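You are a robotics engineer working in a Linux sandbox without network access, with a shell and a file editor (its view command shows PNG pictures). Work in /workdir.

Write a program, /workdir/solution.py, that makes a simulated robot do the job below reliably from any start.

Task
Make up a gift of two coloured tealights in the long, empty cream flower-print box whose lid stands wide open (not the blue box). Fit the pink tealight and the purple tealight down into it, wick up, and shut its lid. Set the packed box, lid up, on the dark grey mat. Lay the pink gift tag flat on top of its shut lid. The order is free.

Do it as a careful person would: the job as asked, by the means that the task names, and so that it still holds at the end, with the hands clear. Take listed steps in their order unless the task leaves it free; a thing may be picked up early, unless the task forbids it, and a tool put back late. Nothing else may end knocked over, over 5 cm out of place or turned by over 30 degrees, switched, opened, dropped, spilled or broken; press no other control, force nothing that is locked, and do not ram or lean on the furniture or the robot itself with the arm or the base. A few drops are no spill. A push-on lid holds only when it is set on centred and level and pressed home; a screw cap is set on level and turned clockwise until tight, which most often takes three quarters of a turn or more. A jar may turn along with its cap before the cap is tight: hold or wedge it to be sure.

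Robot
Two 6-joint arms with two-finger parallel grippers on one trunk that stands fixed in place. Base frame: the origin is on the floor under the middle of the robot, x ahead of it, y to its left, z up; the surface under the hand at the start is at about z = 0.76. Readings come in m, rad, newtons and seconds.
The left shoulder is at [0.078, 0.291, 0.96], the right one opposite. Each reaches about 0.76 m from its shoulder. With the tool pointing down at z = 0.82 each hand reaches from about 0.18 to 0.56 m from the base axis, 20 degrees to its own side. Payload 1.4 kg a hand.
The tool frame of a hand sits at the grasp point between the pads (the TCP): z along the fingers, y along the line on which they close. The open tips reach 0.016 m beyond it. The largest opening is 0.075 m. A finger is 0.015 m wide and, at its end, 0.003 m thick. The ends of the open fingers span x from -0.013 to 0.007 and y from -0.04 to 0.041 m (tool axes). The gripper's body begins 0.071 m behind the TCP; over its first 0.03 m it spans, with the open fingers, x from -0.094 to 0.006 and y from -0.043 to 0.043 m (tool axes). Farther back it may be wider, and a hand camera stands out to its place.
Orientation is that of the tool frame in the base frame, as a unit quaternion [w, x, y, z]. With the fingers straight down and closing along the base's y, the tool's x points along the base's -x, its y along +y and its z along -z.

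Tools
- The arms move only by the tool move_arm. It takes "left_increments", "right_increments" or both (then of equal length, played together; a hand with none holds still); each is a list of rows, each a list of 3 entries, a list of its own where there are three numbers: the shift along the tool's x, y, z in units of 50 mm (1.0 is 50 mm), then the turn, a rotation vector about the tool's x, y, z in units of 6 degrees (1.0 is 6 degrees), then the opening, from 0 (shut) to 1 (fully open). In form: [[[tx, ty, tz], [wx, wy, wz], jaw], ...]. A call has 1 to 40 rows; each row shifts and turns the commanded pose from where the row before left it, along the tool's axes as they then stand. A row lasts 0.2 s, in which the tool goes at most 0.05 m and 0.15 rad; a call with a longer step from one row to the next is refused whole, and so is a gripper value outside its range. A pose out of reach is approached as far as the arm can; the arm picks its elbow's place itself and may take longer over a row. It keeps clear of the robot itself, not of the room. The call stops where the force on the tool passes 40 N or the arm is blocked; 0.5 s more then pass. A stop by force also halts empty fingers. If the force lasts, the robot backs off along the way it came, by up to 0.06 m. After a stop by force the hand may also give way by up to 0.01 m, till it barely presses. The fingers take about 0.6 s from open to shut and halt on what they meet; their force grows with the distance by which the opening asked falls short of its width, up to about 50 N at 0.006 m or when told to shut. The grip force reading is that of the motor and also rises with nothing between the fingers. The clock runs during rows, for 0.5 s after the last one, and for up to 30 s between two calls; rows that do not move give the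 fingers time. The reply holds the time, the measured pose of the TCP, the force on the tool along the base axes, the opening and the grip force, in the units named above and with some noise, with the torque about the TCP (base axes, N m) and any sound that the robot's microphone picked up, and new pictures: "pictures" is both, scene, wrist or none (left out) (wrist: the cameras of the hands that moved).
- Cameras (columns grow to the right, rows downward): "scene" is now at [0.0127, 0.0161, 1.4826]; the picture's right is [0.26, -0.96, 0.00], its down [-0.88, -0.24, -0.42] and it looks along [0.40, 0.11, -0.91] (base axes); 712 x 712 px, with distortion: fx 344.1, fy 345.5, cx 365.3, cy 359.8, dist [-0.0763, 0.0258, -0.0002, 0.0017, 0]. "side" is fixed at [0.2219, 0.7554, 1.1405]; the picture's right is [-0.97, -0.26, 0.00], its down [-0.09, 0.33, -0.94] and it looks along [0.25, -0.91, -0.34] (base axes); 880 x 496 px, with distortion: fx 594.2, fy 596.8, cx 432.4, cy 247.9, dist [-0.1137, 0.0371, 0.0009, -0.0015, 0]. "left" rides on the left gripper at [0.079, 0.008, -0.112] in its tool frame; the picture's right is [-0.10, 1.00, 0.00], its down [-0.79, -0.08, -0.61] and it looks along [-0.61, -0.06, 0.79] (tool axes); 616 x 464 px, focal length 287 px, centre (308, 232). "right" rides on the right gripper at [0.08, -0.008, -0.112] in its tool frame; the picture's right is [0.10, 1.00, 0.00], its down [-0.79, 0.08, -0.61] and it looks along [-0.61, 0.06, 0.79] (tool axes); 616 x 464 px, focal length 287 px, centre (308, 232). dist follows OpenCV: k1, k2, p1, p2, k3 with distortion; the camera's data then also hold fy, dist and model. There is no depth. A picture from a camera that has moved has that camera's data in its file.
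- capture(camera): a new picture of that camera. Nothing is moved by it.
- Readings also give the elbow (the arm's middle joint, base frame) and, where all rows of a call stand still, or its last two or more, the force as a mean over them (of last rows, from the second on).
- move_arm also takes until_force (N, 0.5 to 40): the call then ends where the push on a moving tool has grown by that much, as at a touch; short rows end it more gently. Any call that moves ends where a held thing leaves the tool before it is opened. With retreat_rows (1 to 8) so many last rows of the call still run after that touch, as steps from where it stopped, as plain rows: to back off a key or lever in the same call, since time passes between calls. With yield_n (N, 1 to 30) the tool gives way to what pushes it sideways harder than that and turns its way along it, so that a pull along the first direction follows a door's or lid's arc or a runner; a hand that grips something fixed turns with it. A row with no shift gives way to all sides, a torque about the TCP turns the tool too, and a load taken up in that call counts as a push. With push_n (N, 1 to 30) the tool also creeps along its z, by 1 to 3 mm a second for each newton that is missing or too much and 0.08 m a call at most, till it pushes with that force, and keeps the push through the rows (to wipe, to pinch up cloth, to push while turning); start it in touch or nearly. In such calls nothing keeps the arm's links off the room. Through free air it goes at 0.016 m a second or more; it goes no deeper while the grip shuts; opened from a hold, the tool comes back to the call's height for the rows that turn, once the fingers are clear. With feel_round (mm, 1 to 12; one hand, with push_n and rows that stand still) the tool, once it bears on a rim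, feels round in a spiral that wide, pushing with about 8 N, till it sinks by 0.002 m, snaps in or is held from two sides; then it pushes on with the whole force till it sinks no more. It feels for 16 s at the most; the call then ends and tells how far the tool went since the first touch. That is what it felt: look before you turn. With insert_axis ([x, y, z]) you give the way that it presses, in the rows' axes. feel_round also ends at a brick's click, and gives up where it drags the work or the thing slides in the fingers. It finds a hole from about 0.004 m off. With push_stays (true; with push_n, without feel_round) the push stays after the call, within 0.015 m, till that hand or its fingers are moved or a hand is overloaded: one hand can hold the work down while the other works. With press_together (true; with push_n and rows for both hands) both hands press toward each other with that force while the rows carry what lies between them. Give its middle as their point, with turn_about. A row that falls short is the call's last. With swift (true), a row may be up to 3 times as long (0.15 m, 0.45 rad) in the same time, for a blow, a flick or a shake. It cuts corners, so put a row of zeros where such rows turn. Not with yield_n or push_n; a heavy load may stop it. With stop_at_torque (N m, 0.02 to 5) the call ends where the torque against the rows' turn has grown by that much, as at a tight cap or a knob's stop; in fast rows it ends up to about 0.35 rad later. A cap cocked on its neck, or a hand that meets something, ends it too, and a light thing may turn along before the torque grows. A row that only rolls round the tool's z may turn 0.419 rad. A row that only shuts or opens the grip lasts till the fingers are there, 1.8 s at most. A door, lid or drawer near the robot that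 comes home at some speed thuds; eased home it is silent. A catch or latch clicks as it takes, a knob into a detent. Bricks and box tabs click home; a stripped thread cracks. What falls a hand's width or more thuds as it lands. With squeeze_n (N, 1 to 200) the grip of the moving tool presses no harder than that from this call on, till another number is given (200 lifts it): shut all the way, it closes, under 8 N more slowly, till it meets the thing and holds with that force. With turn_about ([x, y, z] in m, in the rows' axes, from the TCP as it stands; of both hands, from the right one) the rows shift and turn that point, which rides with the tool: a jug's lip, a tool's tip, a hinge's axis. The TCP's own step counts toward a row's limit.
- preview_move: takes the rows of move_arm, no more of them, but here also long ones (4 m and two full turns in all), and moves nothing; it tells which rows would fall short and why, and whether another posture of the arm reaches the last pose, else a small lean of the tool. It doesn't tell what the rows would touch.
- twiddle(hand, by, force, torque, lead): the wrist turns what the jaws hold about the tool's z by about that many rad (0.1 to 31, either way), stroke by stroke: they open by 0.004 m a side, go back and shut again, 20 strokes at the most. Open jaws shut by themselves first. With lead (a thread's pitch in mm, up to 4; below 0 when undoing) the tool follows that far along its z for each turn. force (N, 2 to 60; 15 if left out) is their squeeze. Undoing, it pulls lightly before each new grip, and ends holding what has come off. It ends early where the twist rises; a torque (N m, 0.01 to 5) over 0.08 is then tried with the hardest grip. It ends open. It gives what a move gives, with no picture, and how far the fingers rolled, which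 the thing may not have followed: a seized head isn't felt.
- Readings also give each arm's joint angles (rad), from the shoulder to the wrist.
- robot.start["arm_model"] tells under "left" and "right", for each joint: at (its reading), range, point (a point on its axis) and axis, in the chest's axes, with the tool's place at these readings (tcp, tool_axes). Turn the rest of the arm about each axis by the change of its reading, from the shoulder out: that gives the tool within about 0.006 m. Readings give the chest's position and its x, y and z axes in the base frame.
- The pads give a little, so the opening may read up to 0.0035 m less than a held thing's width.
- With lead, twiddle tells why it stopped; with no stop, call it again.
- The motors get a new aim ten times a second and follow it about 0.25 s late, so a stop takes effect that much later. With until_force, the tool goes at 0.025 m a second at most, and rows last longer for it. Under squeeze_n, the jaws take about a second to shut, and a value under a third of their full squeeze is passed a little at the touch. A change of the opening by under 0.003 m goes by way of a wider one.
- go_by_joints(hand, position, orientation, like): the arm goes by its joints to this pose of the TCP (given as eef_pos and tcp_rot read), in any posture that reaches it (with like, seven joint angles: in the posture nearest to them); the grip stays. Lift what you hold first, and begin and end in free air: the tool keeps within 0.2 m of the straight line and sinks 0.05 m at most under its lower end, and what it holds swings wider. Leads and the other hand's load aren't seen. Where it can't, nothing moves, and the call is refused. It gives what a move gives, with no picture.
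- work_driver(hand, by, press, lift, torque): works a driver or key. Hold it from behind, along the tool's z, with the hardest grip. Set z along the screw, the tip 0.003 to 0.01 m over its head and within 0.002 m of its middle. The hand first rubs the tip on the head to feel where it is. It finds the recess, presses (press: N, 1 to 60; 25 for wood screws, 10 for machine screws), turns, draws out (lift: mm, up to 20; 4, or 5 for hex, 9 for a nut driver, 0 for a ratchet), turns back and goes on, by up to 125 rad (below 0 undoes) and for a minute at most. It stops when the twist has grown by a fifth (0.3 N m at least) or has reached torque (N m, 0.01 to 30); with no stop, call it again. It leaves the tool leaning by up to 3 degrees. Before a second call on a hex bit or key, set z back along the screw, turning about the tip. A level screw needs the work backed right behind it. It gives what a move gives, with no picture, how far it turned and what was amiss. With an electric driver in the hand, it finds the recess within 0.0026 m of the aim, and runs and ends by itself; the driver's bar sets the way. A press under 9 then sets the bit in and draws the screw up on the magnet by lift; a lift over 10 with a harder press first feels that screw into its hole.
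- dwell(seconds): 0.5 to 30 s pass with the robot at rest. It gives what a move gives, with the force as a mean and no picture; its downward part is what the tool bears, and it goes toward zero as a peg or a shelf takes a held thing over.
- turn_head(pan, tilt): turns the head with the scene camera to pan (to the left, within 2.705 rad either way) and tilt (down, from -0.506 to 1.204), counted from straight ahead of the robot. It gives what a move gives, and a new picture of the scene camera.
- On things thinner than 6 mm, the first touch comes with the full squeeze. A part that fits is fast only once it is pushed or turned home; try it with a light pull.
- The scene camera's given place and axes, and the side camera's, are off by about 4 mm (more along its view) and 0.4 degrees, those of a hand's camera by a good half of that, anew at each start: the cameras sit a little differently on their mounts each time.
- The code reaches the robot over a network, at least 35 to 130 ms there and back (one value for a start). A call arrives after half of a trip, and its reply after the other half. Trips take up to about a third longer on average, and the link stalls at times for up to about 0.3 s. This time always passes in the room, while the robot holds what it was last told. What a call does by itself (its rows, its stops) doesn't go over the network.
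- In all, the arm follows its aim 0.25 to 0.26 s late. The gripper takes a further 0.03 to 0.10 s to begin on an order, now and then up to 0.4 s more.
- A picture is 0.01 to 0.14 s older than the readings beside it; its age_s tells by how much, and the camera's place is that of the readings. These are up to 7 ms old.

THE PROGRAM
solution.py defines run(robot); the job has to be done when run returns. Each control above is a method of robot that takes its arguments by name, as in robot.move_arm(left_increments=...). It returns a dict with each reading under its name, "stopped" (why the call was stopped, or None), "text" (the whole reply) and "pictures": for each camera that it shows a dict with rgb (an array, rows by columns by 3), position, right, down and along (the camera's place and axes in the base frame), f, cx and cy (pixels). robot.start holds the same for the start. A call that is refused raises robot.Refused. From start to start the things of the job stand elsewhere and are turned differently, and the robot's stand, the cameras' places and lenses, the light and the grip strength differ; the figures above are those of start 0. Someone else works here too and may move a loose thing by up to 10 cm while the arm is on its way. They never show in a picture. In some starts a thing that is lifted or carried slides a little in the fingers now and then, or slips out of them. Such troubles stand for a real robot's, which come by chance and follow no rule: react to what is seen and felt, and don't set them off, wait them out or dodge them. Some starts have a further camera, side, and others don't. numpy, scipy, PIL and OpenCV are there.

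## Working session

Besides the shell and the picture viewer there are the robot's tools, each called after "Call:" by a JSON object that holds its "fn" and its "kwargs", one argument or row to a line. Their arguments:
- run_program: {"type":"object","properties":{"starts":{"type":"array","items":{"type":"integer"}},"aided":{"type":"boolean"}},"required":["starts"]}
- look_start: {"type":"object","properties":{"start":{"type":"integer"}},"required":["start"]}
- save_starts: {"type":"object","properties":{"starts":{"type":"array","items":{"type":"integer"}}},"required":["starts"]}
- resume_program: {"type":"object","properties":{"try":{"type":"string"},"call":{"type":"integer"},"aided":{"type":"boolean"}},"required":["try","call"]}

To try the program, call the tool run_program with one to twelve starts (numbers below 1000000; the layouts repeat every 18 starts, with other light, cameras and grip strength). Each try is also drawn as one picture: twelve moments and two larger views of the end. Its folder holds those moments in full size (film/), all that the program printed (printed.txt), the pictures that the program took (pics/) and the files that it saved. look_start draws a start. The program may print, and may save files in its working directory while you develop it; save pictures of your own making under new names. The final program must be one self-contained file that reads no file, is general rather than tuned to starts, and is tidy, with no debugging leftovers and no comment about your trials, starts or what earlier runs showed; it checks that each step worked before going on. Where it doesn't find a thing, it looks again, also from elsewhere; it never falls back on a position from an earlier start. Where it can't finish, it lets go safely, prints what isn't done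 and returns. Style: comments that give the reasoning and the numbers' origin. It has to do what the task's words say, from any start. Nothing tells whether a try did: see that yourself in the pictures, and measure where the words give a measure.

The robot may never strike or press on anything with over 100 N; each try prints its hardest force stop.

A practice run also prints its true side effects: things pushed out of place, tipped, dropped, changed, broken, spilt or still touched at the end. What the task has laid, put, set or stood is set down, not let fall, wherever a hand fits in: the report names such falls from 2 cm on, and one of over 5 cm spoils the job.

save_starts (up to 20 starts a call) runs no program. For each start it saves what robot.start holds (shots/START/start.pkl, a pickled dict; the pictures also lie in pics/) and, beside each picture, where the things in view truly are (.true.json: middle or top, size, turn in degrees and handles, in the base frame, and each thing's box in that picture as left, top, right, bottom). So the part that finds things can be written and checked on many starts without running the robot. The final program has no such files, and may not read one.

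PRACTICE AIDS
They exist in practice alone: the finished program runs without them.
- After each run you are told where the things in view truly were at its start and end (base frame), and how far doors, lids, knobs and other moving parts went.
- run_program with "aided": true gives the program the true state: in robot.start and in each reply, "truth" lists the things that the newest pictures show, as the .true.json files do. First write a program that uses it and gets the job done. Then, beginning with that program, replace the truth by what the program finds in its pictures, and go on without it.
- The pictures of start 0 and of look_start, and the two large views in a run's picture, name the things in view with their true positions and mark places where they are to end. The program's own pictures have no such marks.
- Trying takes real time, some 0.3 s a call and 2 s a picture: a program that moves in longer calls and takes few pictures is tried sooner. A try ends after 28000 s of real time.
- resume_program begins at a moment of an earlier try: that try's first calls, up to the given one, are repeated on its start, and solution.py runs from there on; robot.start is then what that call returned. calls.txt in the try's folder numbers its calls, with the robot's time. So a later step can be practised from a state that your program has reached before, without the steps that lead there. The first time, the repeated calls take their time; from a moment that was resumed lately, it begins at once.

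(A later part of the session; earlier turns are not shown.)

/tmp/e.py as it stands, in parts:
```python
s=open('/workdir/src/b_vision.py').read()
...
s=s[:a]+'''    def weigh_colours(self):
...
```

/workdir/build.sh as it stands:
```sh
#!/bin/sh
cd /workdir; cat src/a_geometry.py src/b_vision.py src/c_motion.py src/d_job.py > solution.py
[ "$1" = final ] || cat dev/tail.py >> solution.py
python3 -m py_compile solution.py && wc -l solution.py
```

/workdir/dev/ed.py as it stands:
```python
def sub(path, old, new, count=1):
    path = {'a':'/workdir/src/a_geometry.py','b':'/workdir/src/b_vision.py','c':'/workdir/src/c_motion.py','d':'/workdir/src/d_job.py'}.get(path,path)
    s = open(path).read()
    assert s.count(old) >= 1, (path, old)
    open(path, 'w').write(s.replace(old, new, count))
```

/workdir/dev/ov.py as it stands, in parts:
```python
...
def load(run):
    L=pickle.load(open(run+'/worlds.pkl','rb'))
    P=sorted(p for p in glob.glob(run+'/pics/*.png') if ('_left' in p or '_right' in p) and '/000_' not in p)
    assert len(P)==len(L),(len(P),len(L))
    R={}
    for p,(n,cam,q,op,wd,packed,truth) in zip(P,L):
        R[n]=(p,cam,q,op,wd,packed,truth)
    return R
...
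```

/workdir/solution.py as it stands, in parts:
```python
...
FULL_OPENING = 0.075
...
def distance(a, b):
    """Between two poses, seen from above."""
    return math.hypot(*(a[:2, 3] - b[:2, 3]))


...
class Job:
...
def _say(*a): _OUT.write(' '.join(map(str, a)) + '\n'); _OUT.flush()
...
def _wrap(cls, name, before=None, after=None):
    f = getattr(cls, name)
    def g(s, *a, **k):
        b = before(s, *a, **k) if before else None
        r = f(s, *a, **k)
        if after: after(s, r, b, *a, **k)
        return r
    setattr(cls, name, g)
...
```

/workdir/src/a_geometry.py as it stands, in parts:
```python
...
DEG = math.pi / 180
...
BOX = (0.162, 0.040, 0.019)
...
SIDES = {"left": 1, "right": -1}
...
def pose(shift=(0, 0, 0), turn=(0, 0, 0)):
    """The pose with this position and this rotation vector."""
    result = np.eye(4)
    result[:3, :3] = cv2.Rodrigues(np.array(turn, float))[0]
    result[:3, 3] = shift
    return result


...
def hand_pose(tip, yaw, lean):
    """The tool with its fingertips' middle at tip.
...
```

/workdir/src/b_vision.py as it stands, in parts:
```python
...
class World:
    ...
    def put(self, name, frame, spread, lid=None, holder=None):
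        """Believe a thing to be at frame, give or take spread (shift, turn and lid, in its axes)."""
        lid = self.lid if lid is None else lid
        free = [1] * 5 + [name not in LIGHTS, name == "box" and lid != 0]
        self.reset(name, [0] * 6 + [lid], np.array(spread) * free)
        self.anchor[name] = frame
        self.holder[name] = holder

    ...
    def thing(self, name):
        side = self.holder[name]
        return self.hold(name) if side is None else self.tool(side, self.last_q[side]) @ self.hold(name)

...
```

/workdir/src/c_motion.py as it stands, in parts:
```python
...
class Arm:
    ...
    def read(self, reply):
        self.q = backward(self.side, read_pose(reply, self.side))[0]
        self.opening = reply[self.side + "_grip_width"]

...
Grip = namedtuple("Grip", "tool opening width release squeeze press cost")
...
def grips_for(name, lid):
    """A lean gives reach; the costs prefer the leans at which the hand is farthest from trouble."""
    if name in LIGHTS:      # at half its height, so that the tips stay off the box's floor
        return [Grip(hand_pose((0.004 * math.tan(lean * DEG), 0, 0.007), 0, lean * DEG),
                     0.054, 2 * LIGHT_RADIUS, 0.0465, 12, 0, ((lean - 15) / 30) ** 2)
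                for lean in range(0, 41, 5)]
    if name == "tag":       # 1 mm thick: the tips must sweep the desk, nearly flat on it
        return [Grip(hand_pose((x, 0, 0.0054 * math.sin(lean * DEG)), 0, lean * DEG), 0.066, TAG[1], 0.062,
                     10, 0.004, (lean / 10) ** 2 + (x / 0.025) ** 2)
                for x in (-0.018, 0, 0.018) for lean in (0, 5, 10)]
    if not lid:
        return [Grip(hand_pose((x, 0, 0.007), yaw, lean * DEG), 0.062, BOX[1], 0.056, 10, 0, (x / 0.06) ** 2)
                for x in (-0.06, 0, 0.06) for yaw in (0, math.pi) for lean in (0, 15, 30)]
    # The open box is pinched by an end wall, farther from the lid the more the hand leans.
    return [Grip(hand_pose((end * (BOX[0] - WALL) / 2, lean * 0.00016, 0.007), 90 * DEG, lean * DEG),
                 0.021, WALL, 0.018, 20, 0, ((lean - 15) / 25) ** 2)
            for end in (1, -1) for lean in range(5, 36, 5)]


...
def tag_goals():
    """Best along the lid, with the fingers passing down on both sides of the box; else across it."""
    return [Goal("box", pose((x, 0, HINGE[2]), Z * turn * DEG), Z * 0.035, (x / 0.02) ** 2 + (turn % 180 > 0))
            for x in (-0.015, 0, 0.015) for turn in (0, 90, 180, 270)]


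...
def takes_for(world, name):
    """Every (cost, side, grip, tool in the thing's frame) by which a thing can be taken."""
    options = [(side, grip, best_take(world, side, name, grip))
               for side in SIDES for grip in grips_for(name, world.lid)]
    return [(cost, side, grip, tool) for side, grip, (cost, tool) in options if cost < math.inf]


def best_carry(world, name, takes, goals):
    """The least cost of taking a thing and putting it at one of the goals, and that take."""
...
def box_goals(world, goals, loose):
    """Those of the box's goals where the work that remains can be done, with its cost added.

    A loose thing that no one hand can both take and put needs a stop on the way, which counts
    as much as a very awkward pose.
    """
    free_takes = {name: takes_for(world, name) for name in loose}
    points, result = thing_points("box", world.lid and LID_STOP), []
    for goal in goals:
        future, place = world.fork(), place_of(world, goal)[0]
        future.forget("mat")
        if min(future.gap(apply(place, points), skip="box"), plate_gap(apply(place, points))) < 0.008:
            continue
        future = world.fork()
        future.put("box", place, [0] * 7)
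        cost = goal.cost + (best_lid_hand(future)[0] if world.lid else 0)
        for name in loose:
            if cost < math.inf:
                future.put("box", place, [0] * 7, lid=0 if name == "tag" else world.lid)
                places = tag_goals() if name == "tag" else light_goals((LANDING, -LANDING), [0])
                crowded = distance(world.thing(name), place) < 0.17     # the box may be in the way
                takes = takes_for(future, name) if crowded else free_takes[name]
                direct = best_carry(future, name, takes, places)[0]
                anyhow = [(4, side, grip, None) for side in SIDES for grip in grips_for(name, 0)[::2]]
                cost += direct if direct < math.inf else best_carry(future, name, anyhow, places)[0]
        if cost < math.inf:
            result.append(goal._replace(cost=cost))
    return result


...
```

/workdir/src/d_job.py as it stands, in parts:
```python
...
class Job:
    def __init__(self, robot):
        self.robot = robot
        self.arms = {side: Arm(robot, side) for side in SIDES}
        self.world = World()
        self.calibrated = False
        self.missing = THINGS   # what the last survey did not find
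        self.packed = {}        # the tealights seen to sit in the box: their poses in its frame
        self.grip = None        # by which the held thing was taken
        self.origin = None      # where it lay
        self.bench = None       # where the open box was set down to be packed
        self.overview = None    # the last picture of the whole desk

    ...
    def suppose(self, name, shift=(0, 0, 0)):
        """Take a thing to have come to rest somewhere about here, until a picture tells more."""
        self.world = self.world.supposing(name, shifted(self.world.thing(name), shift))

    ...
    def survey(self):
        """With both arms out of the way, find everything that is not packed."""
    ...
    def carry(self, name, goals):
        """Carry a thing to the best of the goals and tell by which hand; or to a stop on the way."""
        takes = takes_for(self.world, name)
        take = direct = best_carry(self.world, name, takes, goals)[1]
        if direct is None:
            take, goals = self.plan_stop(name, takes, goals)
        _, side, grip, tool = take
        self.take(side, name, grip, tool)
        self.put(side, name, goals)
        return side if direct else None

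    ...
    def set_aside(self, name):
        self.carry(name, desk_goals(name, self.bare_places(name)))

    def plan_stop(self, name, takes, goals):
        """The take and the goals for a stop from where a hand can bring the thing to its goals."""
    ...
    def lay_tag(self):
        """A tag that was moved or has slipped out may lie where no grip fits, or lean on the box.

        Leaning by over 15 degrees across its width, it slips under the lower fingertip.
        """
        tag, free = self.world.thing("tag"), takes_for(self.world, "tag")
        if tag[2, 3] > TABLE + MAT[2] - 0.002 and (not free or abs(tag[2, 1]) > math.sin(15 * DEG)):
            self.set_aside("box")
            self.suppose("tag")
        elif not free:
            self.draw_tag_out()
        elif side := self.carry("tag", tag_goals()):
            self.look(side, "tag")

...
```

View /workdir/v/m.png

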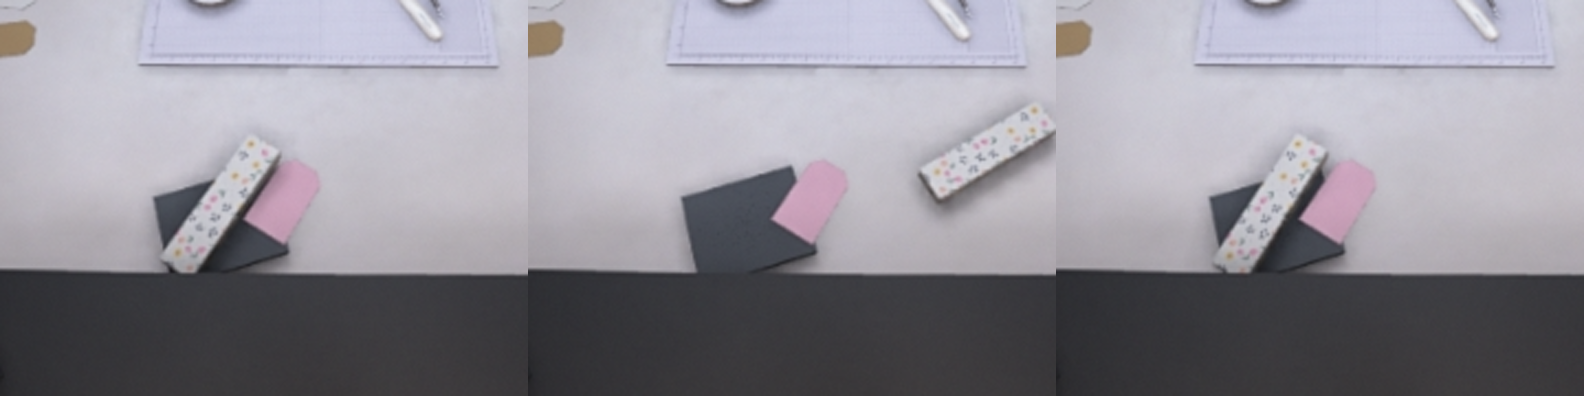

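```bash
cd /workdir && python3 - <<'EOF'
exec(open('/workdir/dev/ed.py').read())
sub('c','''                direct = best_carry(future, name, takes, places)[0]
                anyhow = [(4, side, grip, None) for side in SIDES for grip in grips_for(name, 0)[::2]]
                cost += direct if direct < math.inf else best_carry(future, name, anyhow, places)[0]
''','''                direct = best_carry(future, name, takes, places)[0]
                if direct < math.inf or (free_takes[name] and not takes):
                    cost += direct
                else:
                    anyhow = [(4, side, grip, None) for side in SIDES for grip in grips_for(name, 0)[::2]]
                    cost += best_carry(future, name, anyhow, places)[0]
''')
sub('c','''    as much as a very awkward pose.
''','''    as much as a very awkward pose. The box must not bar the last way to take a thing.
''')
sub('c','''    if not lid:
        return [Grip(hand_pose((x, 0, 0.007), yaw, lean * DEG), 0.062, BOX[1], 0.056, 10, 0, (x / 0.06) ** 2)
                for x in (-0.06, 0, 0.06) for yaw in (0, math.pi) for lean in (0, 15, 30)]
''','''    if not lid:             # low down, unless the tag lies under a finger
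        return [Grip(hand_pose((x, 0, z), yaw, lean * DEG), 0.062, BOX[1], 0.056, 10, 0,
                     (x / 0.06) ** 2 + 200 * (z - 0.007))
                for x in (-0.06, 0, 0.06) for z in (0.007, 0.012) for yaw in (0, math.pi) for lean in (0, 15, 30)]
''')
sub('d','''            self.set_aside("box")
            self.suppose("tag")
''','''            self.set_aside("box")
            self.suppose("tag")
            self.survey()
            self.set_aside("tag")
''')
sub('d','''        takes = takes_for(self.world, name)
        take = direct = best_carry(self.world, name, takes, goals)[1]
        if direct is None:
            take, goals = self.plan_stop(name, takes, goals)
        _, side, grip, tool = take
        self.take(side, name, grip, tool)
        self.put(side, name, goals)
''','''        # One failure may be chance. After more, other grips and the other hand get their turn.
        takes = [(cost + sum(side == hand and 0.5 + np.allclose(tool, way) for hand, way in self.tried[1:]),
                  side, grip, tool) for cost, side, grip, tool in takes_for(self.world, name)]
        take = direct = best_carry(self.world, name, takes, goals)[1]
        if direct is None:
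            take, goals = self.plan_stop(name, takes, goals)
        _, side, grip, tool = take
        self.tried.append((side, tool))
        self.take(side, name, grip, tool)
        self.put(side, name, goals)
        self.tried = []
''')
sub('d','''        self.origin = None      # where it lay
''','''        self.origin = None      # where it lay
        self.tried = []         # the hands and grips that have failed since the last good carry
''')
EOF
./build.sh; grep -n "" runs/046_start309/calls.txt | sed -n 120,128p
```

```text
1764 solution.py
120:120 331.7 s move_arm
121:121 332.5 s move_arm
122:122 337.2 s move_arm
123:123 338.9 s move_arm
124:124 340.7 s move_arm
125:125 346.7 s move_arm
126:126 347.8 s turn_head
127:127 355.4 s move_arm
128:128 356.2 s move_arm
```

```bash
cd /workdir && ls dev; cat dev/x_drop.py; cat mk.sh
```

```text
all.py
b1.pkl
b1.py
b1s.py
b2.py
bad_src.pkl
bad_src_old.pkl
bench.pkl
cal.py
ch.py
chk.sh
col.py
crop.py
e1.py
e10.py
e11.py
e12.py
e13.py
e14.py
e15.py
e16.py
e2.py
e3.py
e4.py
e5.py
e6.py
e7.py
e8.py
e9.py
ed.py
f1.py
f2.py
f3.py
fitkin.py
g1.py
g2.py
g3.py
g4.py
geo.py
kin0.py
layouts.py
lib0.py
lib1.py
lib2.py
lib3.py
mkbench.py
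mkcal.py
mkref.py
mont.py
off.py
ov.py
ov2.py
ov3.py
ov4.py
ov5.py
ov6.py
ov7.py
p1.py
p2.py
p3.py
p4.py
pl.py
pv.py
r1.py
r2.py
r3.py
r4.py
ref.pkl
s1.py
s2.py
s3.py
slides.py
t.py
t1.py
t2.py
t3.py
t308.py
t4.py
t5.py
t6.py
tail.py
truepose.py
x_drag.py
x_drop.py
x_tag.py
x_views.py

# my own faults, to try the recovery: (along, across, turn) from the goal in the box's frame
_MODES = [(0, 0.028, 0), (0, -0.045, 90), (0.01, 0.05, 0), (0, -0.035, 45), (0.105, 0, 0), (0, -0.024, 0), (0.03, 0.04, -30), (-0.095, 0.02, 20)]
_put = Job.put; _F = {}
_wrap(Job, 'set_aside', lambda s, n: _say(f'PRINT aside {n}'))
def _faulty(s, side, name, goals):
    if name != 'tag' or goals[0].parent is None: return _put(s, side, name, goals)
    if 'plan' not in _F:
        k = int(s.world.thing('mat')[0, 3] * 1e5) % 8; _F['plan'] = (_MODES * 2)[k:k + 3]
    while _F['plan']:
        x, y, a = _F['plan'].pop(0)
        gs = [Goal('box', pose((x, y, HINGE[2]), Z * (a + t) * DEG), Z * 0.035, 0) for t in (0, 180)]
        gs = [(strain(s.world, side, T), T) for g in gs for T in [shifted(*place_of(s.world, g)) @ inverse(s.world.hold(name))]]
        c, T = min(gs, key=lambda g: g[0])
        if c == math.inf: continue
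        _say('PRINT FAULT', name, x, y, a)
        s.travel(side, T); arm = s.arms[side]
        arm.grip(arm.opening + 0.014); arm.grip(0); arm.lost = True
        s.free_hands()
        raise Setback('dropped on purpose')
    return _put(s, side, name, goals)
Job.put = _faulty
#!/bin/sh
cat dev/lib0.py dev/cal.py dev/lib1.py dev/lib2.py dev/lib3.py dev/$1.py > solution.py
```

```bash
cd /workdir && cat > dev/mkres.py <<'EOF'
# mkres.py run call [loose thing]: append a harness that starts with the belief logged at or before that call
import pickle,sys,base64
L=pickle.load(open(f'/workdir/runs/{sys.argv[1]}/worlds.pkl','rb'))
e=[e for e in L if e[0]<=int(sys.argv[2])][-1]
blob=base64.b64encode(pickle.dumps((e[4],e[5]))).decode()
open('/workdir/solution.py','a').write(f'''
import base64
_init = Job.__init__
def _resumed(s, robot):
    _init(s, robot)
    d, s.packed = pickle.loads(base64.b64decode("{blob}"))
    s.world.__dict__.update(d); s.calibrated = True
    for n in list(s.world.anchor):
        if s.world.holder[n]: s.suppose(n)
    for a in s.arms.values(): a.jaw = a.opening / FULL_OPENING
    if distance(s.world.thing('box'), s.world.thing('mat')) < 0.03: s.bench = s.world.thing('box')
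Job.__init__ = _resumed
_wrap(Job, 'set_aside', lambda s, n: _say(f'PRINT aside {{n}}'))
''')
EOF
./build.sh && python3 dev/mkres.py 046_start309 124
```

```text
1764 solution.py
```

Call:
{"fn": "resume_program", "kwargs": {
  "try": "046_start309",
  "call": 124,
  "aided": true
}}

```text
start 309: the program ran to its end; ended at 513 s after 74 calls; force stops 0; side effects: none; picture: runs/047_start309/film.png
truly, at the start (base frame, m): tealight middle [0.491, -0.064, 0.772], turned -26.0 degrees; flowered gift box top [0.485, 0.055, 0.766], turned 99.0 degrees; tealight middle [0.519, 0.277, 0.767], turned -45.0 degrees; flowered gift box lid middle [0.455, 0.05, 0.805], turned to 120.2 degrees (shut 0.0, open 135.0); flowered gift box middle [0.485, 0.055, 0.774], turned 99.0 degrees; piercing mat top [0.235, 0.105, 0.769], turned 104.0 degrees; chipboard tag middle [0.298, -0.228, 0.761], turned 66.0 degrees; piercing mat middle [0.235, 0.105, 0.764], turned 108.0 degrees; ribbon middle [0.55, 0.137, 0.771], its own corners [[0.52, 0.152, 0.776], [0.52, 0.152, 0.767], [0.531, 0.107, 0.767], [0.53, 0.107, 0.776]], 13% lying open; peach ribbon spool middle [0.552, 0.137, 0.771], turned -90.0 degrees; bone folder middle [0.529, -0.106, 0.768], turned -148.0 degrees; chipboard tag middle [0.465, 0.4, 0.761], turned -82.0 degrees; ball stylus middle [0.559, -0.132, 0.77], turned -164.0 degrees; paper piercer middle [0.582, 0.034, 0.77], turned -64.0 degrees; grid pad middle [0.57, 0.002, 0.762], turned -90.0 degrees; chipboard tag middle [0.54, 0.41, 0.761], turned -96.0 degrees
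truly, at the end (base frame, m): tealight middle [0.221, 0.124, 0.777], turned -11.0 degrees; flowered gift box top [0.243, 0.102, 0.77], turned -45.0 degrees; tealight middle [0.271, 0.076, 0.777], turned 0.0 degrees; flowered gift box lid middle [0.242, 0.1, 0.788], turned to -0.0 degrees (shut 0.0, open 135.0); flowered gift box middle [0.243, 0.102, 0.778], turned -45.0 degrees; piercing mat top [0.235, 0.105, 0.769], turned 104.0 degrees; chipboard tag middle [0.243, 0.101, 0.79], turned -46.0 degrees; powdered tag middle [0.455, -0.625, 0.761], turned -85.0 degrees; chipboard tag middle [0.465, 0.4, 0.761], turned -82.0 degrees; score board middle [0.5, 0.604, 0.767], turned -90.0 degrees; peach paper sheet middle [0.495, -0.4, 0.76], its own corners [[0.417, -0.298, 0.761], [0.425, -0.508, 0.76], [0.573, -0.502, 0.76], [0.565, -0.292, 0.76]], 100% lying open
truly, parts that move: flowered gift box lid turns from 0 (shut) to 135 (open) degrees: 120.2 at the start, -0 to 132.2 on the way, -0 at the end; green gift box lid turns from 0 (shut) to 135 (open) degrees: -0 at the start, -0 to -0 on the way, -0 at the end
Looking afresh: the left arm stopped: stopped in row 40 (left hand): the held thing left the tool; the commanded pose is now the measured one
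The gift is made up.
```

```bash
cd /workdir && python3 - <<'EOF'
exec(open('/workdir/dev/ed.py').read())
sub('c','Z * turn * DEG), Z * 0.035, (x / 0.02) ** 2','Z * turn * DEG), Z * 0.02, (x / 0.02) ** 2')
EOF
./build.sh
```

```text
1764 solution.py
```

Call:
{"fn": "run_program", "kwargs": {
  "starts": [308,310,311,312,313,314,315,316,317,318,319,320],
  "aided": true
}}

```text
start 308: the program ran to its end; ended at 324 s after 120 calls; force stops 0; side effects: none; picture: runs/048_start308/film.png
truly, at the start (base frame, m): tealight middle [0.531, -0.074, 0.772], turned 103.0 degrees; flowered gift box top [0.535, 0.055, 0.766], turned 99.0 degrees; tealight middle [0.477, 0.305, 0.767], turned 62.0 degrees; flowered gift box lid middle [0.505, 0.05, 0.805], turned to 120.2 degrees (shut 0.0, open 135.0); flowered gift box middle [0.535, 0.055, 0.774], turned 99.0 degrees; piercing mat top [0.269, 0.147, 0.769], turned 17.0 degrees; chipboard tag middle [0.258, -0.053, 0.761], turned -119.0 degrees; piercing mat middle [0.269, 0.147, 0.764], turned 21.0 degrees; peach paper sheet middle [0.545, -0.4, 0.76], its own corners [[0.467, -0.298, 0.761], [0.475, -0.508, 0.76], [0.623, -0.502, 0.76], [0.615, -0.293, 0.76]], 100% lying open; powdered tag middle [0.505, -0.625, 0.761], turned -85.0 degrees; chipboard tag middle [0.515, 0.4, 0.761], turned -82.0 degrees; ribbon middle [0.6, 0.137, 0.771], its own corners [[0.57, 0.152, 0.776], [0.57, 0.152, 0.767], [0.581, 0.107, 0.767], [0.58, 0.107, 0.776]], 13% lying open; peach ribbon spool middle [0.602, 0.137, 0.771], turned -90.0 degrees; chipboard tag middle [0.59, 0.41, 0.761], turned -96.0 degrees; paper piercer middle [0.632, 0.034, 0.77], turned -64.0 degrees; grid pad middle [0.62,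 0.002, 0.762], turned -90.0 degrees
truly, at the end (base frame, m): tealight middle [0.288, 0.118, 0.777], turned 114.0 degrees; flowered gift box top [0.264, 0.144, 0.77], turned -49.0 degrees; tealight middle [0.245, 0.165, 0.777], turned 104.0 degrees; flowered gift box lid middle [0.262, 0.142, 0.788], turned to -0.0 degrees (shut 0.0, open 135.0); flowered gift box middle [0.264, 0.144, 0.778], turned -49.0 degrees; piercing mat top [0.269, 0.147, 0.769], turned 17.0 degrees; chipboard tag middle [0.265, 0.146, 0.79], turned 131.0 degrees; powdered tag middle [0.505, -0.625, 0.761], turned -85.0 degrees
truly, parts that move: flowered gift box lid turns from 0 (shut) to 135 (open) degrees: 120.2 at the start, -0 to 135 on the way, -0 at the end; green gift box lid turns from 0 (shut) to 135 (open) degrees: -0 at the start, -0 to -0 on the way, -0 at the end
The gift is made up.

start 310: the program ran to its end; ended at 330 s after 121 calls; force stops 0; side effects: none; picture: runs/048_start310/film.png
truly, at the start (base frame, m): tealight middle [0.469, -0.071, 0.772], turned -54.0 degrees; flowered gift box top [0.485, 0.055, 0.766], turned 99.0 degrees; tealight middle [0.549, 0.249, 0.767], turned -168.0 degrees; flowered gift box lid middle [0.455, 0.05, 0.805], turned to 120.2 degrees (shut 0.0, open 135.0); flowered gift box middle [0.485, 0.055, 0.774], turned 99.0 degrees; piercing mat top [0.31, 0.044, 0.769], turned 76.0 degrees; chipboard tag middle [0.246, -0.11, 0.761], turned 150.0 degrees; piercing mat middle [0.31, 0.044, 0.764], turned 80.0 degrees; peach paper sheet middle [0.495, -0.4, 0.76], its own corners [[0.417, -0.298, 0.761], [0.425, -0.508, 0.76], [0.573, -0.502, 0.76], [0.565, -0.293, 0.76]], 100% lying open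; ribbon middle [0.55, 0.137, 0.771], its own corners [[0.52, 0.152, 0.776], [0.52, 0.152, 0.767], [0.531, 0.107, 0.767], [0.53, 0.107, 0.776]], 13% lying open; peach ribbon spool middle [0.552, 0.137, 0.771], turned -90.0 degrees; powdered tag middle [0.455, -0.625, 0.761], turned -85.0 degrees; chipboard tag middle [0.465, 0.4, 0.761], turned -82.0 degrees; paper piercer middle [0.582, 0.034, 0.77], turned -64.0 degrees; grid pad middle [0.57, 0.002, 0.762], turned -90.0 degrees; chipboard tag middle [0.54, 0.41, 0.761], turned -96.0 degrees
truly, at the end (base frame, m): tealight middle [0.343, 0.027, 0.777], turned -21.0 degrees; flowered gift box top [0.311, 0.045, 0.77], turned -31.0 degrees; tealight middle [0.287, 0.06, 0.777], turned -94.0 degrees; flowered gift box lid middle [0.31, 0.043, 0.788], turned to -0.0 degrees (shut 0.0, open 135.0); flowered gift box middle [0.311, 0.045, 0.778], turned -31.0 degrees; piercing mat top [0.31, 0.044, 0.769], turned 76.0 degrees; chipboard tag middle [0.312, 0.046, 0.79], turned 149.0 degrees; powdered tag middle [0.455, -0.625, 0.761], turned -85.0 degrees; score board middle [0.5, 0.604, 0.767], turned -90.0 degrees; chipboard tag middle [0.465, 0.4, 0.761], turned -82.0 degrees; peach paper sheet middle [0.495, -0.4, 0.76], its own corners [[0.417, -0.298, 0.761], [0.425, -0.508, 0.76], [0.573, -0.502, 0.76], [0.565, -0.293, 0.76]], 100% lying open
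truly, parts that move: flowered gift box lid turns from 0 (shut) to 135 (open) degrees: 120.2 at the start, -0 to 135 on the way, -0 at the end
Looking afresh: the pink is not where it was
The gift is made up.

start 311: the program ran to its end; ended at 326 s after 119 calls; force stops 0; side effects: none; picture: runs/048_start311/film.png
truly, at the start (base frame, m): tealight middle [0.505, -0.063, 0.772], turned -91.0 degrees; flowered gift box top [0.535, 0.055, 0.766], turned 99.0 degrees; tealight middle [0.564, 0.304, 0.767], turned 171.0 degrees; flowered gift box lid middle [0.505, 0.05, 0.805], turned to 120.2 degrees (shut 0.0, open 135.0); flowered gift box middle [0.535, 0.055, 0.774], turned 99.0 degrees; piercing mat top [0.288, 0.065, 0.769], turned 13.0 degrees; chipboard tag middle [0.259, -0.065, 0.761], turned 104.0 degrees; piercing mat middle [0.288, 0.065, 0.764], turned 17.0 degrees; ribbon middle [0.6, 0.137, 0.771], its own corners [[0.57, 0.152, 0.776], [0.57, 0.152, 0.767], [0.581, 0.107, 0.767], [0.58, 0.107, 0.776]], 13% lying open; peach ribbon spool middle [0.602, 0.137, 0.771], turned -90.0 degrees; bone folder middle [0.579, -0.107, 0.768], turned -148.0 degrees; chipboard tag middle [0.515, 0.4, 0.761], turned -82.0 degrees; ball stylus middle [0.609, -0.132, 0.77], turned -164.0 degrees; paper piercer middle [0.632, 0.034, 0.77], turned -64.0 degrees; grid pad middle [0.62, 0.002, 0.762], turned -90.0 degrees; chipboard tag middle [0.59, 0.41, 0.761], turned -96.0 degrees
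truly, at the end (base frame, m): tealight middle [0.263, 0.087, 0.777], turned -67.0 degrees; flowered gift box top [0.286, 0.063, 0.77], turned -45.0 degrees; tealight middle [0.309, 0.042, 0.777], turned -146.0 degrees; flowered gift box lid middle [0.284, 0.062, 0.788], turned to -0.0 degrees (shut 0.0, open 135.0); flowered gift box middle [0.286, 0.063, 0.778], turned -45.0 degrees; piercing mat top [0.288, 0.065, 0.769], turned 14.0 degrees; chipboard tag middle [0.287, 0.065, 0.79], turned 135.0 degrees; powdered tag middle [0.505, -0.625, 0.761], turned -85.0 degrees
truly, parts that move: flowered gift box lid turns from 0 (shut) to 135 (open) degrees: 120.2 at the start, -0 to 130.3 on the way, -0 at the end
The gift is made up.

start 312: the program ran to its end; ended at 322 s after 121 calls; force stops 0; side effects: none; picture: runs/048_start312/film.png
truly, at the start (base frame, m): tealight middle [0.536, -0.114, 0.772], turned 169.0 degrees; flowered gift box top [0.535, 0.005, 0.766], turned 99.0 degrees; tealight middle [0.485, 0.218, 0.767], turned 173.0 degrees; flowered gift box lid middle [0.505, 0.0, 0.805], turned to 120.2 degrees (shut 0.0, open 135.0); flowered gift box middle [0.535, 0.005, 0.774], turned 99.0 degrees; piercing mat top [0.29, 0.095, 0.769], turned -166.0 degrees; chipboard tag middle [0.308, -0.238, 0.761], turned 10.0 degrees; piercing mat middle [0.29, 0.095, 0.764], turned -162.0 degrees; bone folder middle [0.579, -0.157, 0.768], turned -148.0 degrees; ball stylus middle [0.609, -0.182, 0.77], turned -164.0 degrees; ribbon middle [0.6, 0.087, 0.771], its own corners [[0.57, 0.102, 0.776], [0.57, 0.102, 0.767], [0.581, 0.057, 0.767], [0.58, 0.057, 0.776]], 13% lying open; peach ribbon spool middle [0.602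, 0.087, 0.771], turned -90.0 degrees; chipboard tag middle [0.515, 0.35, 0.761], turned -82.0 degrees; grid pad middle [0.62, -0.048, 0.762], turned -90.0 degrees; paper piercer middle [0.632, -0.016, 0.77], turned -64.0 degrees; tape runner middle [0.685, -0.228, 0.773], turned 6.0 degrees
truly, at the end (base frame, m): tealight middle [0.269, 0.125, 0.777], turned 180.0 degrees; flowered gift box top [0.291, 0.099, 0.77], turned -51.0 degrees; tealight middle [0.312, 0.074, 0.777], turned -132.0 degrees; flowered gift box lid middle [0.289, 0.097, 0.788], turned to -0.0 degrees (shut 0.0, open 135.0); flowered gift box middle [0.291, 0.099, 0.778], turned -51.0 degrees; piercing mat top [0.29, 0.095, 0.769], turned -166.0 degrees; chipboard tag middle [0.289, 0.098, 0.79], turned -50.0 degrees; powdered tag middle [0.505, -0.675, 0.761], turned -85.0 degrees
truly, parts that move: flowered gift box lid turns from 0 (shut) to 135 (open) degrees: 120.2 at the start, -0 to 135 on the way, -0 at the end; green gift box lid turns from 0 (shut) to 135 (open) degrees: -0 at the start, -0 to -0 on the way, -0 at the end
The gift is made up.

start 313: the program ran to its end; ended at 330 s after 122 calls; force stops 0; side effects: none; picture: runs/048_start313/film.png
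truly, at the start (base frame, m): tealight middle [0.505, -0.065, 0.772], turned 175.0 degrees; flowered gift box top [0.485, 0.055, 0.766], turned 99.0 degrees; tealight middle [0.5, 0.253, 0.767], turned 160.0 degrees; flowered gift box lid middle [0.455, 0.05, 0.805], turned to 120.2 degrees (shut 0.0, open 135.0); flowered gift box middle [0.485, 0.055, 0.774], turned 99.0 degrees; piercing mat top [0.299, 0.052, 0.769], turned -159.0 degrees; chipboard tag middle [0.249, -0.162, 0.761], turned 99.0 degrees; piercing mat middle [0.299, 0.052, 0.764], turned -155.0 degrees; bone folder middle [0.529, -0.107, 0.768], turned -148.0 degrees; ribbon middle [0.55, 0.137, 0.771], its own corners [[0.52, 0.152, 0.776], [0.52, 0.152, 0.767], [0.531, 0.107, 0.767], [0.53, 0.107, 0.776]], 13% lying open; peach ribbon spool middle [0.552, 0.137, 0.771], turned -90.0 degrees; ball stylus middle [0.559, -0.132, 0.77], turned -164.0 degrees; chipboard tag middle [0.465, 0.4, 0.761], turned -82.0 degrees; grid pad middle [0.57, 0.002, 0.762], turned -90.0 degrees; paper piercer middle [0.582, 0.034, 0.77], turned -64.0 degrees; chipboard tag middle [0.54, 0.41, 0.761], turned -96.0 degrees
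truly, at the end (base frame, m): tealight middle [0.275, 0.073, 0.777], turned -156.0 degrees; flowered gift box top [0.298, 0.048, 0.77], turned -46.0 degrees; tealight middle [0.321, 0.024, 0.777], turned -142.0 degrees; flowered gift box lid middle [0.296, 0.047, 0.788], turned to -0.0 degrees (shut 0.0, open 135.0); flowered gift box middle [0.298, 0.048, 0.778], turned -46.0 degrees; piercing mat top [0.299, 0.052, 0.769], turned -159.0 degrees; chipboard tag middle [0.297, 0.049, 0.79], turned 134.0 degrees; powdered tag middle [0.455, -0.625, 0.761], turned -85.0 degrees; score board middle [0.5, 0.604, 0.767], turned -90.0 degrees; chipboard tag middle [0.465, 0.4, 0.761], turned -82.0 degrees; peach paper sheet middle [0.495, -0.4, 0.76], its own corners [[0.417, -0.298, 0.761], [0.425, -0.508, 0.76], [0.573, -0.502, 0.76], [0.565, -0.293, 0.76]], 100% lying open
truly, parts that move: flowered gift box lid turns from 0 (shut) to 135 (open) degrees: 120.2 at the start, -0 to 125.4 on the way, -0 at the end
Looking afresh: the pink is not where it was
The gift is made up.

start 314: the program ran to its end; ended at 370 s after 137 calls; force stops 0; side effects: none; picture: runs/048_start314/film.png
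truly, at the start (base frame, m): tealight middle [0.449, 0.194, 0.772], turned -36.0 degrees; flowered gift box top [0.375, 0.311, 0.766], turned 144.0 degrees; tealight middle [0.249, 0.53, 0.767], turned 150.0 degrees; flowered gift box lid middle [0.357, 0.287, 0.805], turned to 120.2 degrees (shut 0.0, open 135.0); flowered gift box middle [0.375, 0.311, 0.774], turned 144.0 degrees; piercing mat top [0.201, 0.124, 0.769], turned 57.0 degrees; chipboard tag middle [0.302, -0.046, 0.761], turned -17.0 degrees; ribbon middle [0.363, 0.415, 0.771], its own corners [[0.331, 0.404, 0.776], [0.331, 0.404, 0.767], [0.37, 0.38, 0.767], [0.37, 0.38, 0.776]], 13% lying open; peach ribbon spool middle [0.364, 0.417, 0.771], turned -45.0 degrees; piercing mat middle [0.201, 0.124, 0.764], turned 61.0 degrees; bead pot lid middle [0.355, 0.578, 0.784], turned -45.0 degrees; bead pot middle [0.357, 0.58, 0.773], turned -45.0 degrees; chipboard tag middle [0.117, 0.541, 0.761], turned -37.0 degrees; paper piercer middle [0.458, 0.365, 0.77], turned -19.0 degrees; chipboard tag middle [0.163, 0.601, 0.761], turned -51.0 degrees; grid pad middle [0.472, 0.334, 0.762], turned -45.0 degrees
truly, at the end (base frame, m): tealight middle [0.224, 0.098, 0.777], turned -171.0 degrees; flowered gift box top [0.217, 0.128, 0.77], turned 106.0 degrees; tealight middle [0.205, 0.167, 0.777], turned -84.0 degrees; flowered gift box lid middle [0.219, 0.129, 0.788], turned to -0.0 degrees (shut 0.0, open 135.0); flowered gift box middle [0.217, 0.128, 0.778], turned 106.0 degrees; piercing mat top [0.201, 0.124, 0.769], turned 57.0 degrees; chipboard tag middle [0.221, 0.112, 0.79], turned -74.0 degrees; chipboard tag middle [0.117, 0.541, 0.761], turned -37.0 degrees; chipboard tag middle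 [0.163, 0.601, 0.761], turned -51.0 degrees; bead pot lid middle [0.355, 0.578, 0.784], turned -45.0 degrees; chipboard tag middle [0.148, 0.757, 0.761], turned -49.0 degrees; bead pot middle [0.357, 0.58, 0.773], turned -45.0 degrees; score board middle [-0.003, 0.71, 0.767], turned -45.0 degrees; peach ribbon spool middle [0.364, 0.417, 0.771], turned -45.0 degrees; ribbon middle [0.363, 0.415, 0.771], its own corners [[0.331, 0.404, 0.776], [0.331, 0.404, 0.767], [0.37, 0.38, 0.767], [0.37, 0.38, 0.776]], 13% lying open; punch lever middle [0.388, 0.791, 0.834], turned to -0.0 degrees (shut 0.0, open 20.0)
truly, parts that move: flowered gift box lid turns from 0 (shut) to 135 (open) degrees: 120.2 at the start, -0 to 127.2 on the way, -0 at the end; punch lever turns from 0 (shut) to 20 (open) degrees: -0 at the start, -0 to -0 on the way, -0 at the end
The gift is made up.

start 315: the program ran to its end; ended at 297 s after 118 calls; force stops 0; side effects: none; picture: runs/048_start315/film.png
truly, at the start (base frame, m): tealight middle [0.551, -0.133, 0.772], turned -30.0 degrees; flowered gift box top [0.558, -0.012, 0.766], turned 90.0 degrees; tealight middle [0.496, 0.157, 0.767], turned 58.0 degrees; flowered gift box lid middle [0.528, -0.012, 0.805], turned to 120.9 degrees (shut 0.0, open 135.0); flowered gift box middle [0.558, -0.012, 0.774], turned 90.0 degrees; piercing mat top [0.383, -0.039, 0.769], turned -90.0 degrees; chipboard tag middle [0.422, -0.205, 0.761], turned 17.0 degrees; piercing mat middle [0.383, -0.039, 0.764], turned -86.0 degrees; ribbon middle [0.65, 0.087, 0.771], its own corners [[0.62, 0.102, 0.776], [0.62, 0.102, 0.767], [0.631, 0.057, 0.767], [0.63, 0.057, 0.776]], 13% lying open; peach ribbon spool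 middle [0.652, 0.087, 0.771], turned -90.0 degrees; chipboard tag middle [0.565, 0.35, 0.761], turned -82.0 degrees; bone folder middle [0.629, -0.157, 0.768], turned -148.0 degrees; grid pad middle [0.67, -0.048, 0.762], turned -90.0 degrees; paper piercer middle [0.682, -0.016, 0.77], turned -64.0 degrees; ball stylus middle [0.659, -0.182, 0.77], turned -164.0 degrees
truly, at the end (base frame, m): tealight middle [0.413, -0.019, 0.777], turned -121.0 degrees; flowered gift box top [0.384, -0.034, 0.77], turned -151.0 degrees; tealight middle [0.354, -0.052, 0.777], turned 27.0 degrees; flowered gift box lid middle [0.383, -0.032, 0.788], turned to -0.0 degrees (shut 0.0, open 135.0); flowered gift box middle [0.384, -0.034, 0.778], turned -151.0 degrees; piercing mat top [0.383, -0.039, 0.769], turned -90.0 degrees; chipboard tag middle [0.385, -0.033, 0.79], turned 29.0 degrees
truly, parts that move: flowered gift box lid turns from 0 (shut) to 135 (open) degrees: 120.9 at the start, -0 to 131.8 on the way, -0 at the end
The gift is made up.

start 316: the program ran to its end; ended at 312 s after 120 calls; force stops 0; side effects: none; picture: runs/048_start316/film.png
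truly, at the start (base frame, m): tealight middle [0.505, -0.08, 0.772], turned -81.0 degrees; tealight middle [0.628, 0.331, 0.767], turned 129.0 degrees; flowered gift box lid middle [0.505, 0.05, 0.805], turned to 120.2 degrees (shut 0.0, open 135.0); flowered gift box middle [0.535, 0.055, 0.774], turned 99.0 degrees; piercing mat top [0.312, 0.04, 0.769], turned 88.0 degrees; chipboard tag middle [0.413, -0.183, 0.761], turned -10.0 degrees; piercing mat middle [0.312, 0.04, 0.764], turned 92.0 degrees; ribbon middle [0.6, 0.137, 0.771], its own corners [[0.57, 0.152, 0.776], [0.57, 0.152, 0.767], [0.581, 0.107, 0.767], [0.58, 0.107, 0.776]], 13% lying open; peach ribbon spool middle [0.602, 0.137, 0.771], turned -90.0 degrees; chipboard tag middle [0.515, 0.4, 0.761], turned -82.0 degrees; bone folder middle [0.579, -0.107, 0.768], turned -148.0 degrees; paper piercer middle [0.632, 0.034, 0.77], turned -64.0 degrees; grid pad middle [0.62, 0.002, 0.762], turned -90.0 degrees; ball stylus middle [0.609, -0.132, 0.77], turned -164.0 degrees; chipboard tag middle [0.59, 0.41, 0.761], turned -96.0 degrees; bead pot lid middle [0.71, 0.257, 0.784], turned -90.0 degrees
truly, at the end (base frame, m): tealight middle [0.332, 0.02, 0.777], turned -84.0 degrees; flowered gift box top [0.312, 0.041, 0.77], turned -48.0 degrees; tealight middle [0.286, 0.071, 0.777], turned 173.0 degrees; flowered gift box lid middle [0.311, 0.039, 0.788], turned to -0.0 degrees (shut 0.0, open 135.0); flowered gift box middle [0.312, 0.041, 0.778], turned -48.0 degrees; piercing mat top [0.312, 0.04, 0.769], turned 88.0 degrees; chipboard tag middle [0.312, 0.039, 0.79], turned -47.0 degrees; powdered tag middle [0.505, -0.625, 0.761], turned -85.0 degrees; score board middle [0.55,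 0.604, 0.767], turned -90.0 degrees; chipboard tag middle [0.515, 0.4, 0.761], turned -82.0 degrees
truly, parts that move: flowered gift box lid turns from 0 (shut) to 135 (open) degrees: 120.2 at the start, -0 to 133.2 on the way, -0 at the end; punch lever turns from 0 (shut) to 20 (open) degrees: -0 at the start, -0 to -0 on the way, -0 at the end
The gift is made up.

start 317: the program ran to its end; ended at 332 s after 118 calls; force stops 0; side effects: none; picture: runs/048_start317/film.png
truly, at the start (base frame, m): tealight middle [0.515, -0.069, 0.772], turned 41.0 degrees; flowered gift box top [0.485, 0.055, 0.766], turned 99.0 degrees; tealight middle [0.415, 0.28, 0.767], turned 1.0 degrees; flowered gift box lid middle [0.455, 0.05, 0.805], turned to 120.2 degrees (shut 0.0, open 135.0); flowered gift box middle [0.485, 0.055, 0.774], turned 99.0 degrees; piercing mat top [0.279, 0.166, 0.769], turned -136.0 degrees; chipboard tag middle [0.281, 0.011, 0.761], turned -32.0 degrees; piercing mat middle [0.279, 0.166, 0.764], turned -132.0 degrees; peach paper sheet middle [0.495, -0.4, 0.76], its own corners [[0.417, -0.298, 0.761], [0.425, -0.508, 0.76], [0.573, -0.502, 0.76], [0.565, -0.293, 0.76]], 100% lying open; powdered tag middle [0.455, -0.625, 0.761], turned -85.0 degrees; ribbon middle [0.55, 0.137, 0.771], its own corners [[0.52, 0.152, 0.776], [0.52, 0.152, 0.767], [0.531, 0.107, 0.767], [0.53, 0.107, 0.776]], 13% lying open; peach ribbon spool middle [0.552, 0.137, 0.771], turned -90.0 degrees; chipboard tag middle [0.465, 0.4, 0.761], turned -82.0 degrees; rubber stamp middle [0.63, -0.44, 0.773], turned -80.0 degrees; glue stick middle [0.64, -0.53, 0.808], turned -90.0 degrees; ink pad lid middle [0.64, -0.34, 0.773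], turned -90.0 degrees
truly, at the end (base frame, m): tealight middle [0.249, 0.182, 0.777], turned 77.0 degrees; flowered gift box top [0.279, 0.165, 0.77], turned -31.0 degrees; tealight middle [0.304, 0.15, 0.777], turned 114.0 degrees; flowered gift box lid middle [0.278, 0.163, 0.788], turned to -0.0 degrees (shut 0.0, open 135.0); flowered gift box middle [0.279, 0.165, 0.778], turned -31.0 degrees; piercing mat top [0.279, 0.166, 0.769], turned -136.0 degrees; chipboard tag middle [0.281, 0.165, 0.79], turned -30.0 degrees; powdered tag middle [0.455, -0.625, 0.761], turned -85.0 degrees; score board middle [0.5, 0.604, 0.767], turned -90.0 degrees; chipboard tag middle [0.465, 0.4, 0.761], turned -82.0 degrees; peach paper sheet middle [0.495, -0.4, 0.76], its own corners [[0.417, -0.298, 0.761], [0.425, -0.508, 0.76], [0.573, -0.502, 0.76], [0.565, -0.293, 0.76]], 100% lying open
truly, parts that move: flowered gift box lid turns from 0 (shut) to 135 (open) degrees: 120.2 at the start, -0 to 132 on the way, -0 at the end; green gift box lid turns from 0 (shut) to 135 (open) degrees: -0 at the start, -0 to -0 on the way, -0 at the end
Looking afresh: the purple is not where it was
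The gift is made up.

start 318: the program ran to its end; ended at 344 s after 127 calls; force stops 0; side effects: none; picture: runs/048_start318/film.png
truly, at the start (base frame, m): tealight middle [0.511, -0.118, 0.772], turned -130.0 degrees; flowered gift box top [0.535, 0.005, 0.766], turned 99.0 degrees; tealight middle [0.616, 0.258, 0.767], turned 136.0 degrees; flowered gift box lid middle [0.505, 0.0, 0.805], turned to 120.2 degrees (shut 0.0, open 135.0); flowered gift box middle [0.535, 0.005, 0.774], turned 99.0 degrees; piercing mat top [0.342, 0.154, 0.769], turned 154.0 degrees; chipboard tag middle [0.312, -0.112, 0.761], turned -146.0 degrees; piercing mat middle [0.342, 0.154, 0.764], turned 158.0 degrees; chipboard tag middle [0.515, 0.35, 0.761], turned -82.0 degrees; chipboard tag middle [0.59, 0.36, 0.761], turned -96.0 degrees; ribbon middle [0.6, 0.087, 0.771], its own corners [[0.57, 0.102, 0.776], [0.57, 0.102, 0.767], [0.581, 0.057, 0.767], [0.58, 0.057, 0.776]], 13% lying open; peach ribbon spool middle [0.602, 0.087, 0.771], turned -90.0 degrees; peach paper sheet middle [0.545, -0.45, 0.76], its own corners [[0.467, -0.348, 0.761], [0.475, -0.558, 0.76], [0.623, -0.552, 0.76], [0.615, -0.342, 0.76]], 100% lying open; powdered tag middle [0.505, -0.675, 0.761], turned -85.0 degrees; bead pot lid middle [0.71, 0.208, 0.784], turned -90.0 degrees; bead pot middle [0.713, 0.208, 0.773], turned -90.0 degrees
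truly, at the end (base frame, m): tealight middle [0.316, 0.171, 0.777], turned -114.0 degrees; flowered gift box top [0.345, 0.153, 0.77], turned -30.0 degrees; tealight middle [0.371, 0.139, 0.777], turned -164.0 degrees; flowered gift box lid middle [0.343, 0.151, 0.788], turned to -0.0 degrees (shut 0.0, open 135.0); flowered gift box middle [0.345, 0.153, 0.778], turned -30.0 degrees; piercing mat top [0.342, 0.154, 0.769], turned 154.0 degrees; chipboard tag middle [0.345, 0.152, 0.79], turned 150.0 degrees; powdered tag middle [0.505, -0.675, 0.761], turned -85.0 degrees; score board middle [0.55, 0.554, 0.767], turned -90.0 degrees
truly, parts that move: flowered gift box lid turns from 0 (shut) to 135 (open) degrees: 120.2 at the start, -0 to 122.1 on the way, -0 at the end; green gift box lid turns from 0 (shut) to 135 (open) degrees: -0 at the start, -0 to -0 on the way, -0 at the end; punch lever turns from 0 (shut) to 20 (open) degrees: -0 at the start, -0 to -0 on the way, -0 at the end
Looking afresh: the tag is not between the fingers
The gift is made up.

start 319: the program ran to its end; ended at 313 s after 120 calls; force stops 0; side effects: none; picture: runs/048_start319/film.png
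truly, at the start (base frame, m): tealight middle [0.559, -0.169, 0.772], turned -171.0 degrees; flowered gift box top [0.585, -0.045, 0.766], turned 99.0 degrees; tealight middle [0.488, 0.176, 0.767], turned -36.0 degrees; flowered gift box lid middle [0.555, -0.05, 0.805], turned to 120.2 degrees (shut 0.0, open 135.0); flowered gift box middle [0.585, -0.045, 0.774], turned 99.0 degrees; piercing mat top [0.318, 0.025, 0.769], turned -168.0 degrees; chipboard tag middle [0.286, -0.159, 0.761], turned 110.0 degrees; piercing mat middle [0.318, 0.025, 0.764], turned -164.0 degrees; chipboard tag middle [0.565, 0.3, 0.761], turned -82.0 degrees; peach paper sheet middle [0.595, -0.5, 0.76], its own corners [[0.517, -0.398, 0.761], [0.525, -0.608, 0.76], [0.672, -0.602, 0.76], [0.665, -0.393, 0.76]], 100% lying open; ribbon middle [0.65, 0.037, 0.771], its own corners [[0.62, 0.052, 0.776], [0.62, 0.052, 0.767], [0.631, 0.007, 0.767], [0.63, 0.007, 0.776]], 13% lying open; peach ribbon spool middle [0.652, 0.037, 0.771], turned -90.0 degrees; powdered tag middle [0.555, -0.725, 0.761], turned -85.0 degrees; chipboard tag middle [0.64, 0.31, 0.761], turned -96.0 degrees
truly, at the end (base frame, m): tealight middle [0.338, -0.001, 0.777], turned -141.0 degrees; flowered gift box top [0.314, 0.022, 0.77], turned -44.0 degrees; tealight middle [0.287, 0.047, 0.777], turned -142.0 degrees; flowered gift box lid middle [0.312, 0.02, 0.788], turned to -0.0 degrees (shut 0.0, open 135.0); flowered gift box middle [0.314, 0.022, 0.778], turned -44.0 degrees; piercing mat top [0.318, 0.025, 0.769], turned -168.0 degrees; chipboard tag middle [0.316, 0.021, 0.79], turned 136.0 degrees
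truly, parts that move: flowered gift box lid turns from 0 (shut) to 135 (open) degrees: 120.2 at the start, -0 to 135 on the way, -0 at the end
The gift is made up.

start 320: the program ran to its end; ended at 348 s after 126 calls; force stops 0; side effects: none; picture: runs/048_start320/film.png
truly, at the start (base frame, m): tealight middle [0.529, -0.073, 0.772], turned 167.0 degrees; flowered gift box top [0.535, 0.055, 0.766], turned 99.0 degrees; tealight middle [0.453, 0.317, 0.767], turned 124.0 degrees; flowered gift box lid middle [0.505, 0.05, 0.805], turned to 120.2 degrees (shut 0.0, open 135.0); flowered gift box middle [0.535, 0.055, 0.774], turned 99.0 degrees; piercing mat top [0.342, 0.151, 0.769], turned 117.0 degrees; chipboard tag middle [0.411, -0.086, 0.761], turned 82.0 degrees; piercing mat middle [0.342, 0.151, 0.764], turned 121.0 degrees; peach paper sheet middle [0.545, -0.4, 0.76], its own corners [[0.467, -0.298, 0.761], [0.475, -0.508, 0.76], [0.623, -0.502, 0.76], [0.615, -0.293, 0.76]], 100% lying open; powdered tag middle [0.505, -0.625, 0.761], turned -85.0 degrees; ribbon middle [0.6, 0.137, 0.771], its own corners [[0.57, 0.152, 0.776], [0.57, 0.152, 0.767], [0.581, 0.107, 0.767], [0.58, 0.107, 0.776]], 13% lying open; peach ribbon spool middle [0.602, 0.137, 0.771], turned -90.0 degrees; chipboard tag middle [0.515, 0.4, 0.761], turned -82.0 degrees; rubber stamp middle [0.68, -0.44, 0.773], turned -80.0 degrees
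truly, at the end (base frame, m): tealight middle [0.37, 0.135, 0.777], turned -138.0 degrees; flowered gift box top [0.341, 0.144, 0.77], turned -16.0 degrees; tealight middle [0.306, 0.155, 0.777], turned -177.0 degrees; flowered gift box lid middle [0.341, 0.142, 0.788], turned to -0.0 degrees (shut 0.0, open 135.0); flowered gift box middle [0.341, 0.144, 0.778], turned -16.0 degrees; piercing mat top [0.342, 0.151, 0.769], turned 117.0 degrees; chipboard tag middle [0.341, 0.144, 0.79], turned 163.0 degrees; powdered tag middle [0.505, -0.625, 0.761], turned -85.0 degrees; chipboard tag middle [0.515, 0.4, 0.761], turned -82.0 degrees; score board middle [0.55, 0.604, 0.767], turned -90.0 degrees
truly, parts that move: flowered gift box lid turns from 0 (shut) to 135 (open) degrees: 120.2 at the start, -0 to 133.2 on the way, -0 at the end; top small drawer cabinet drawer slides from 0 (shut) to 315 (open) mm: 0 at the start, 0 to 0 on the way, 0 at the end
Looking afresh: the right arm stopped: stopped in row 15 (right hand): the held thing left the tool; the commanded pose is now the measured one
Looking afresh: the left arm stopped: stopped in row 20 (left hand): the held thing left the tool; the commanded pose is now the measured one
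The gift is made up.
```

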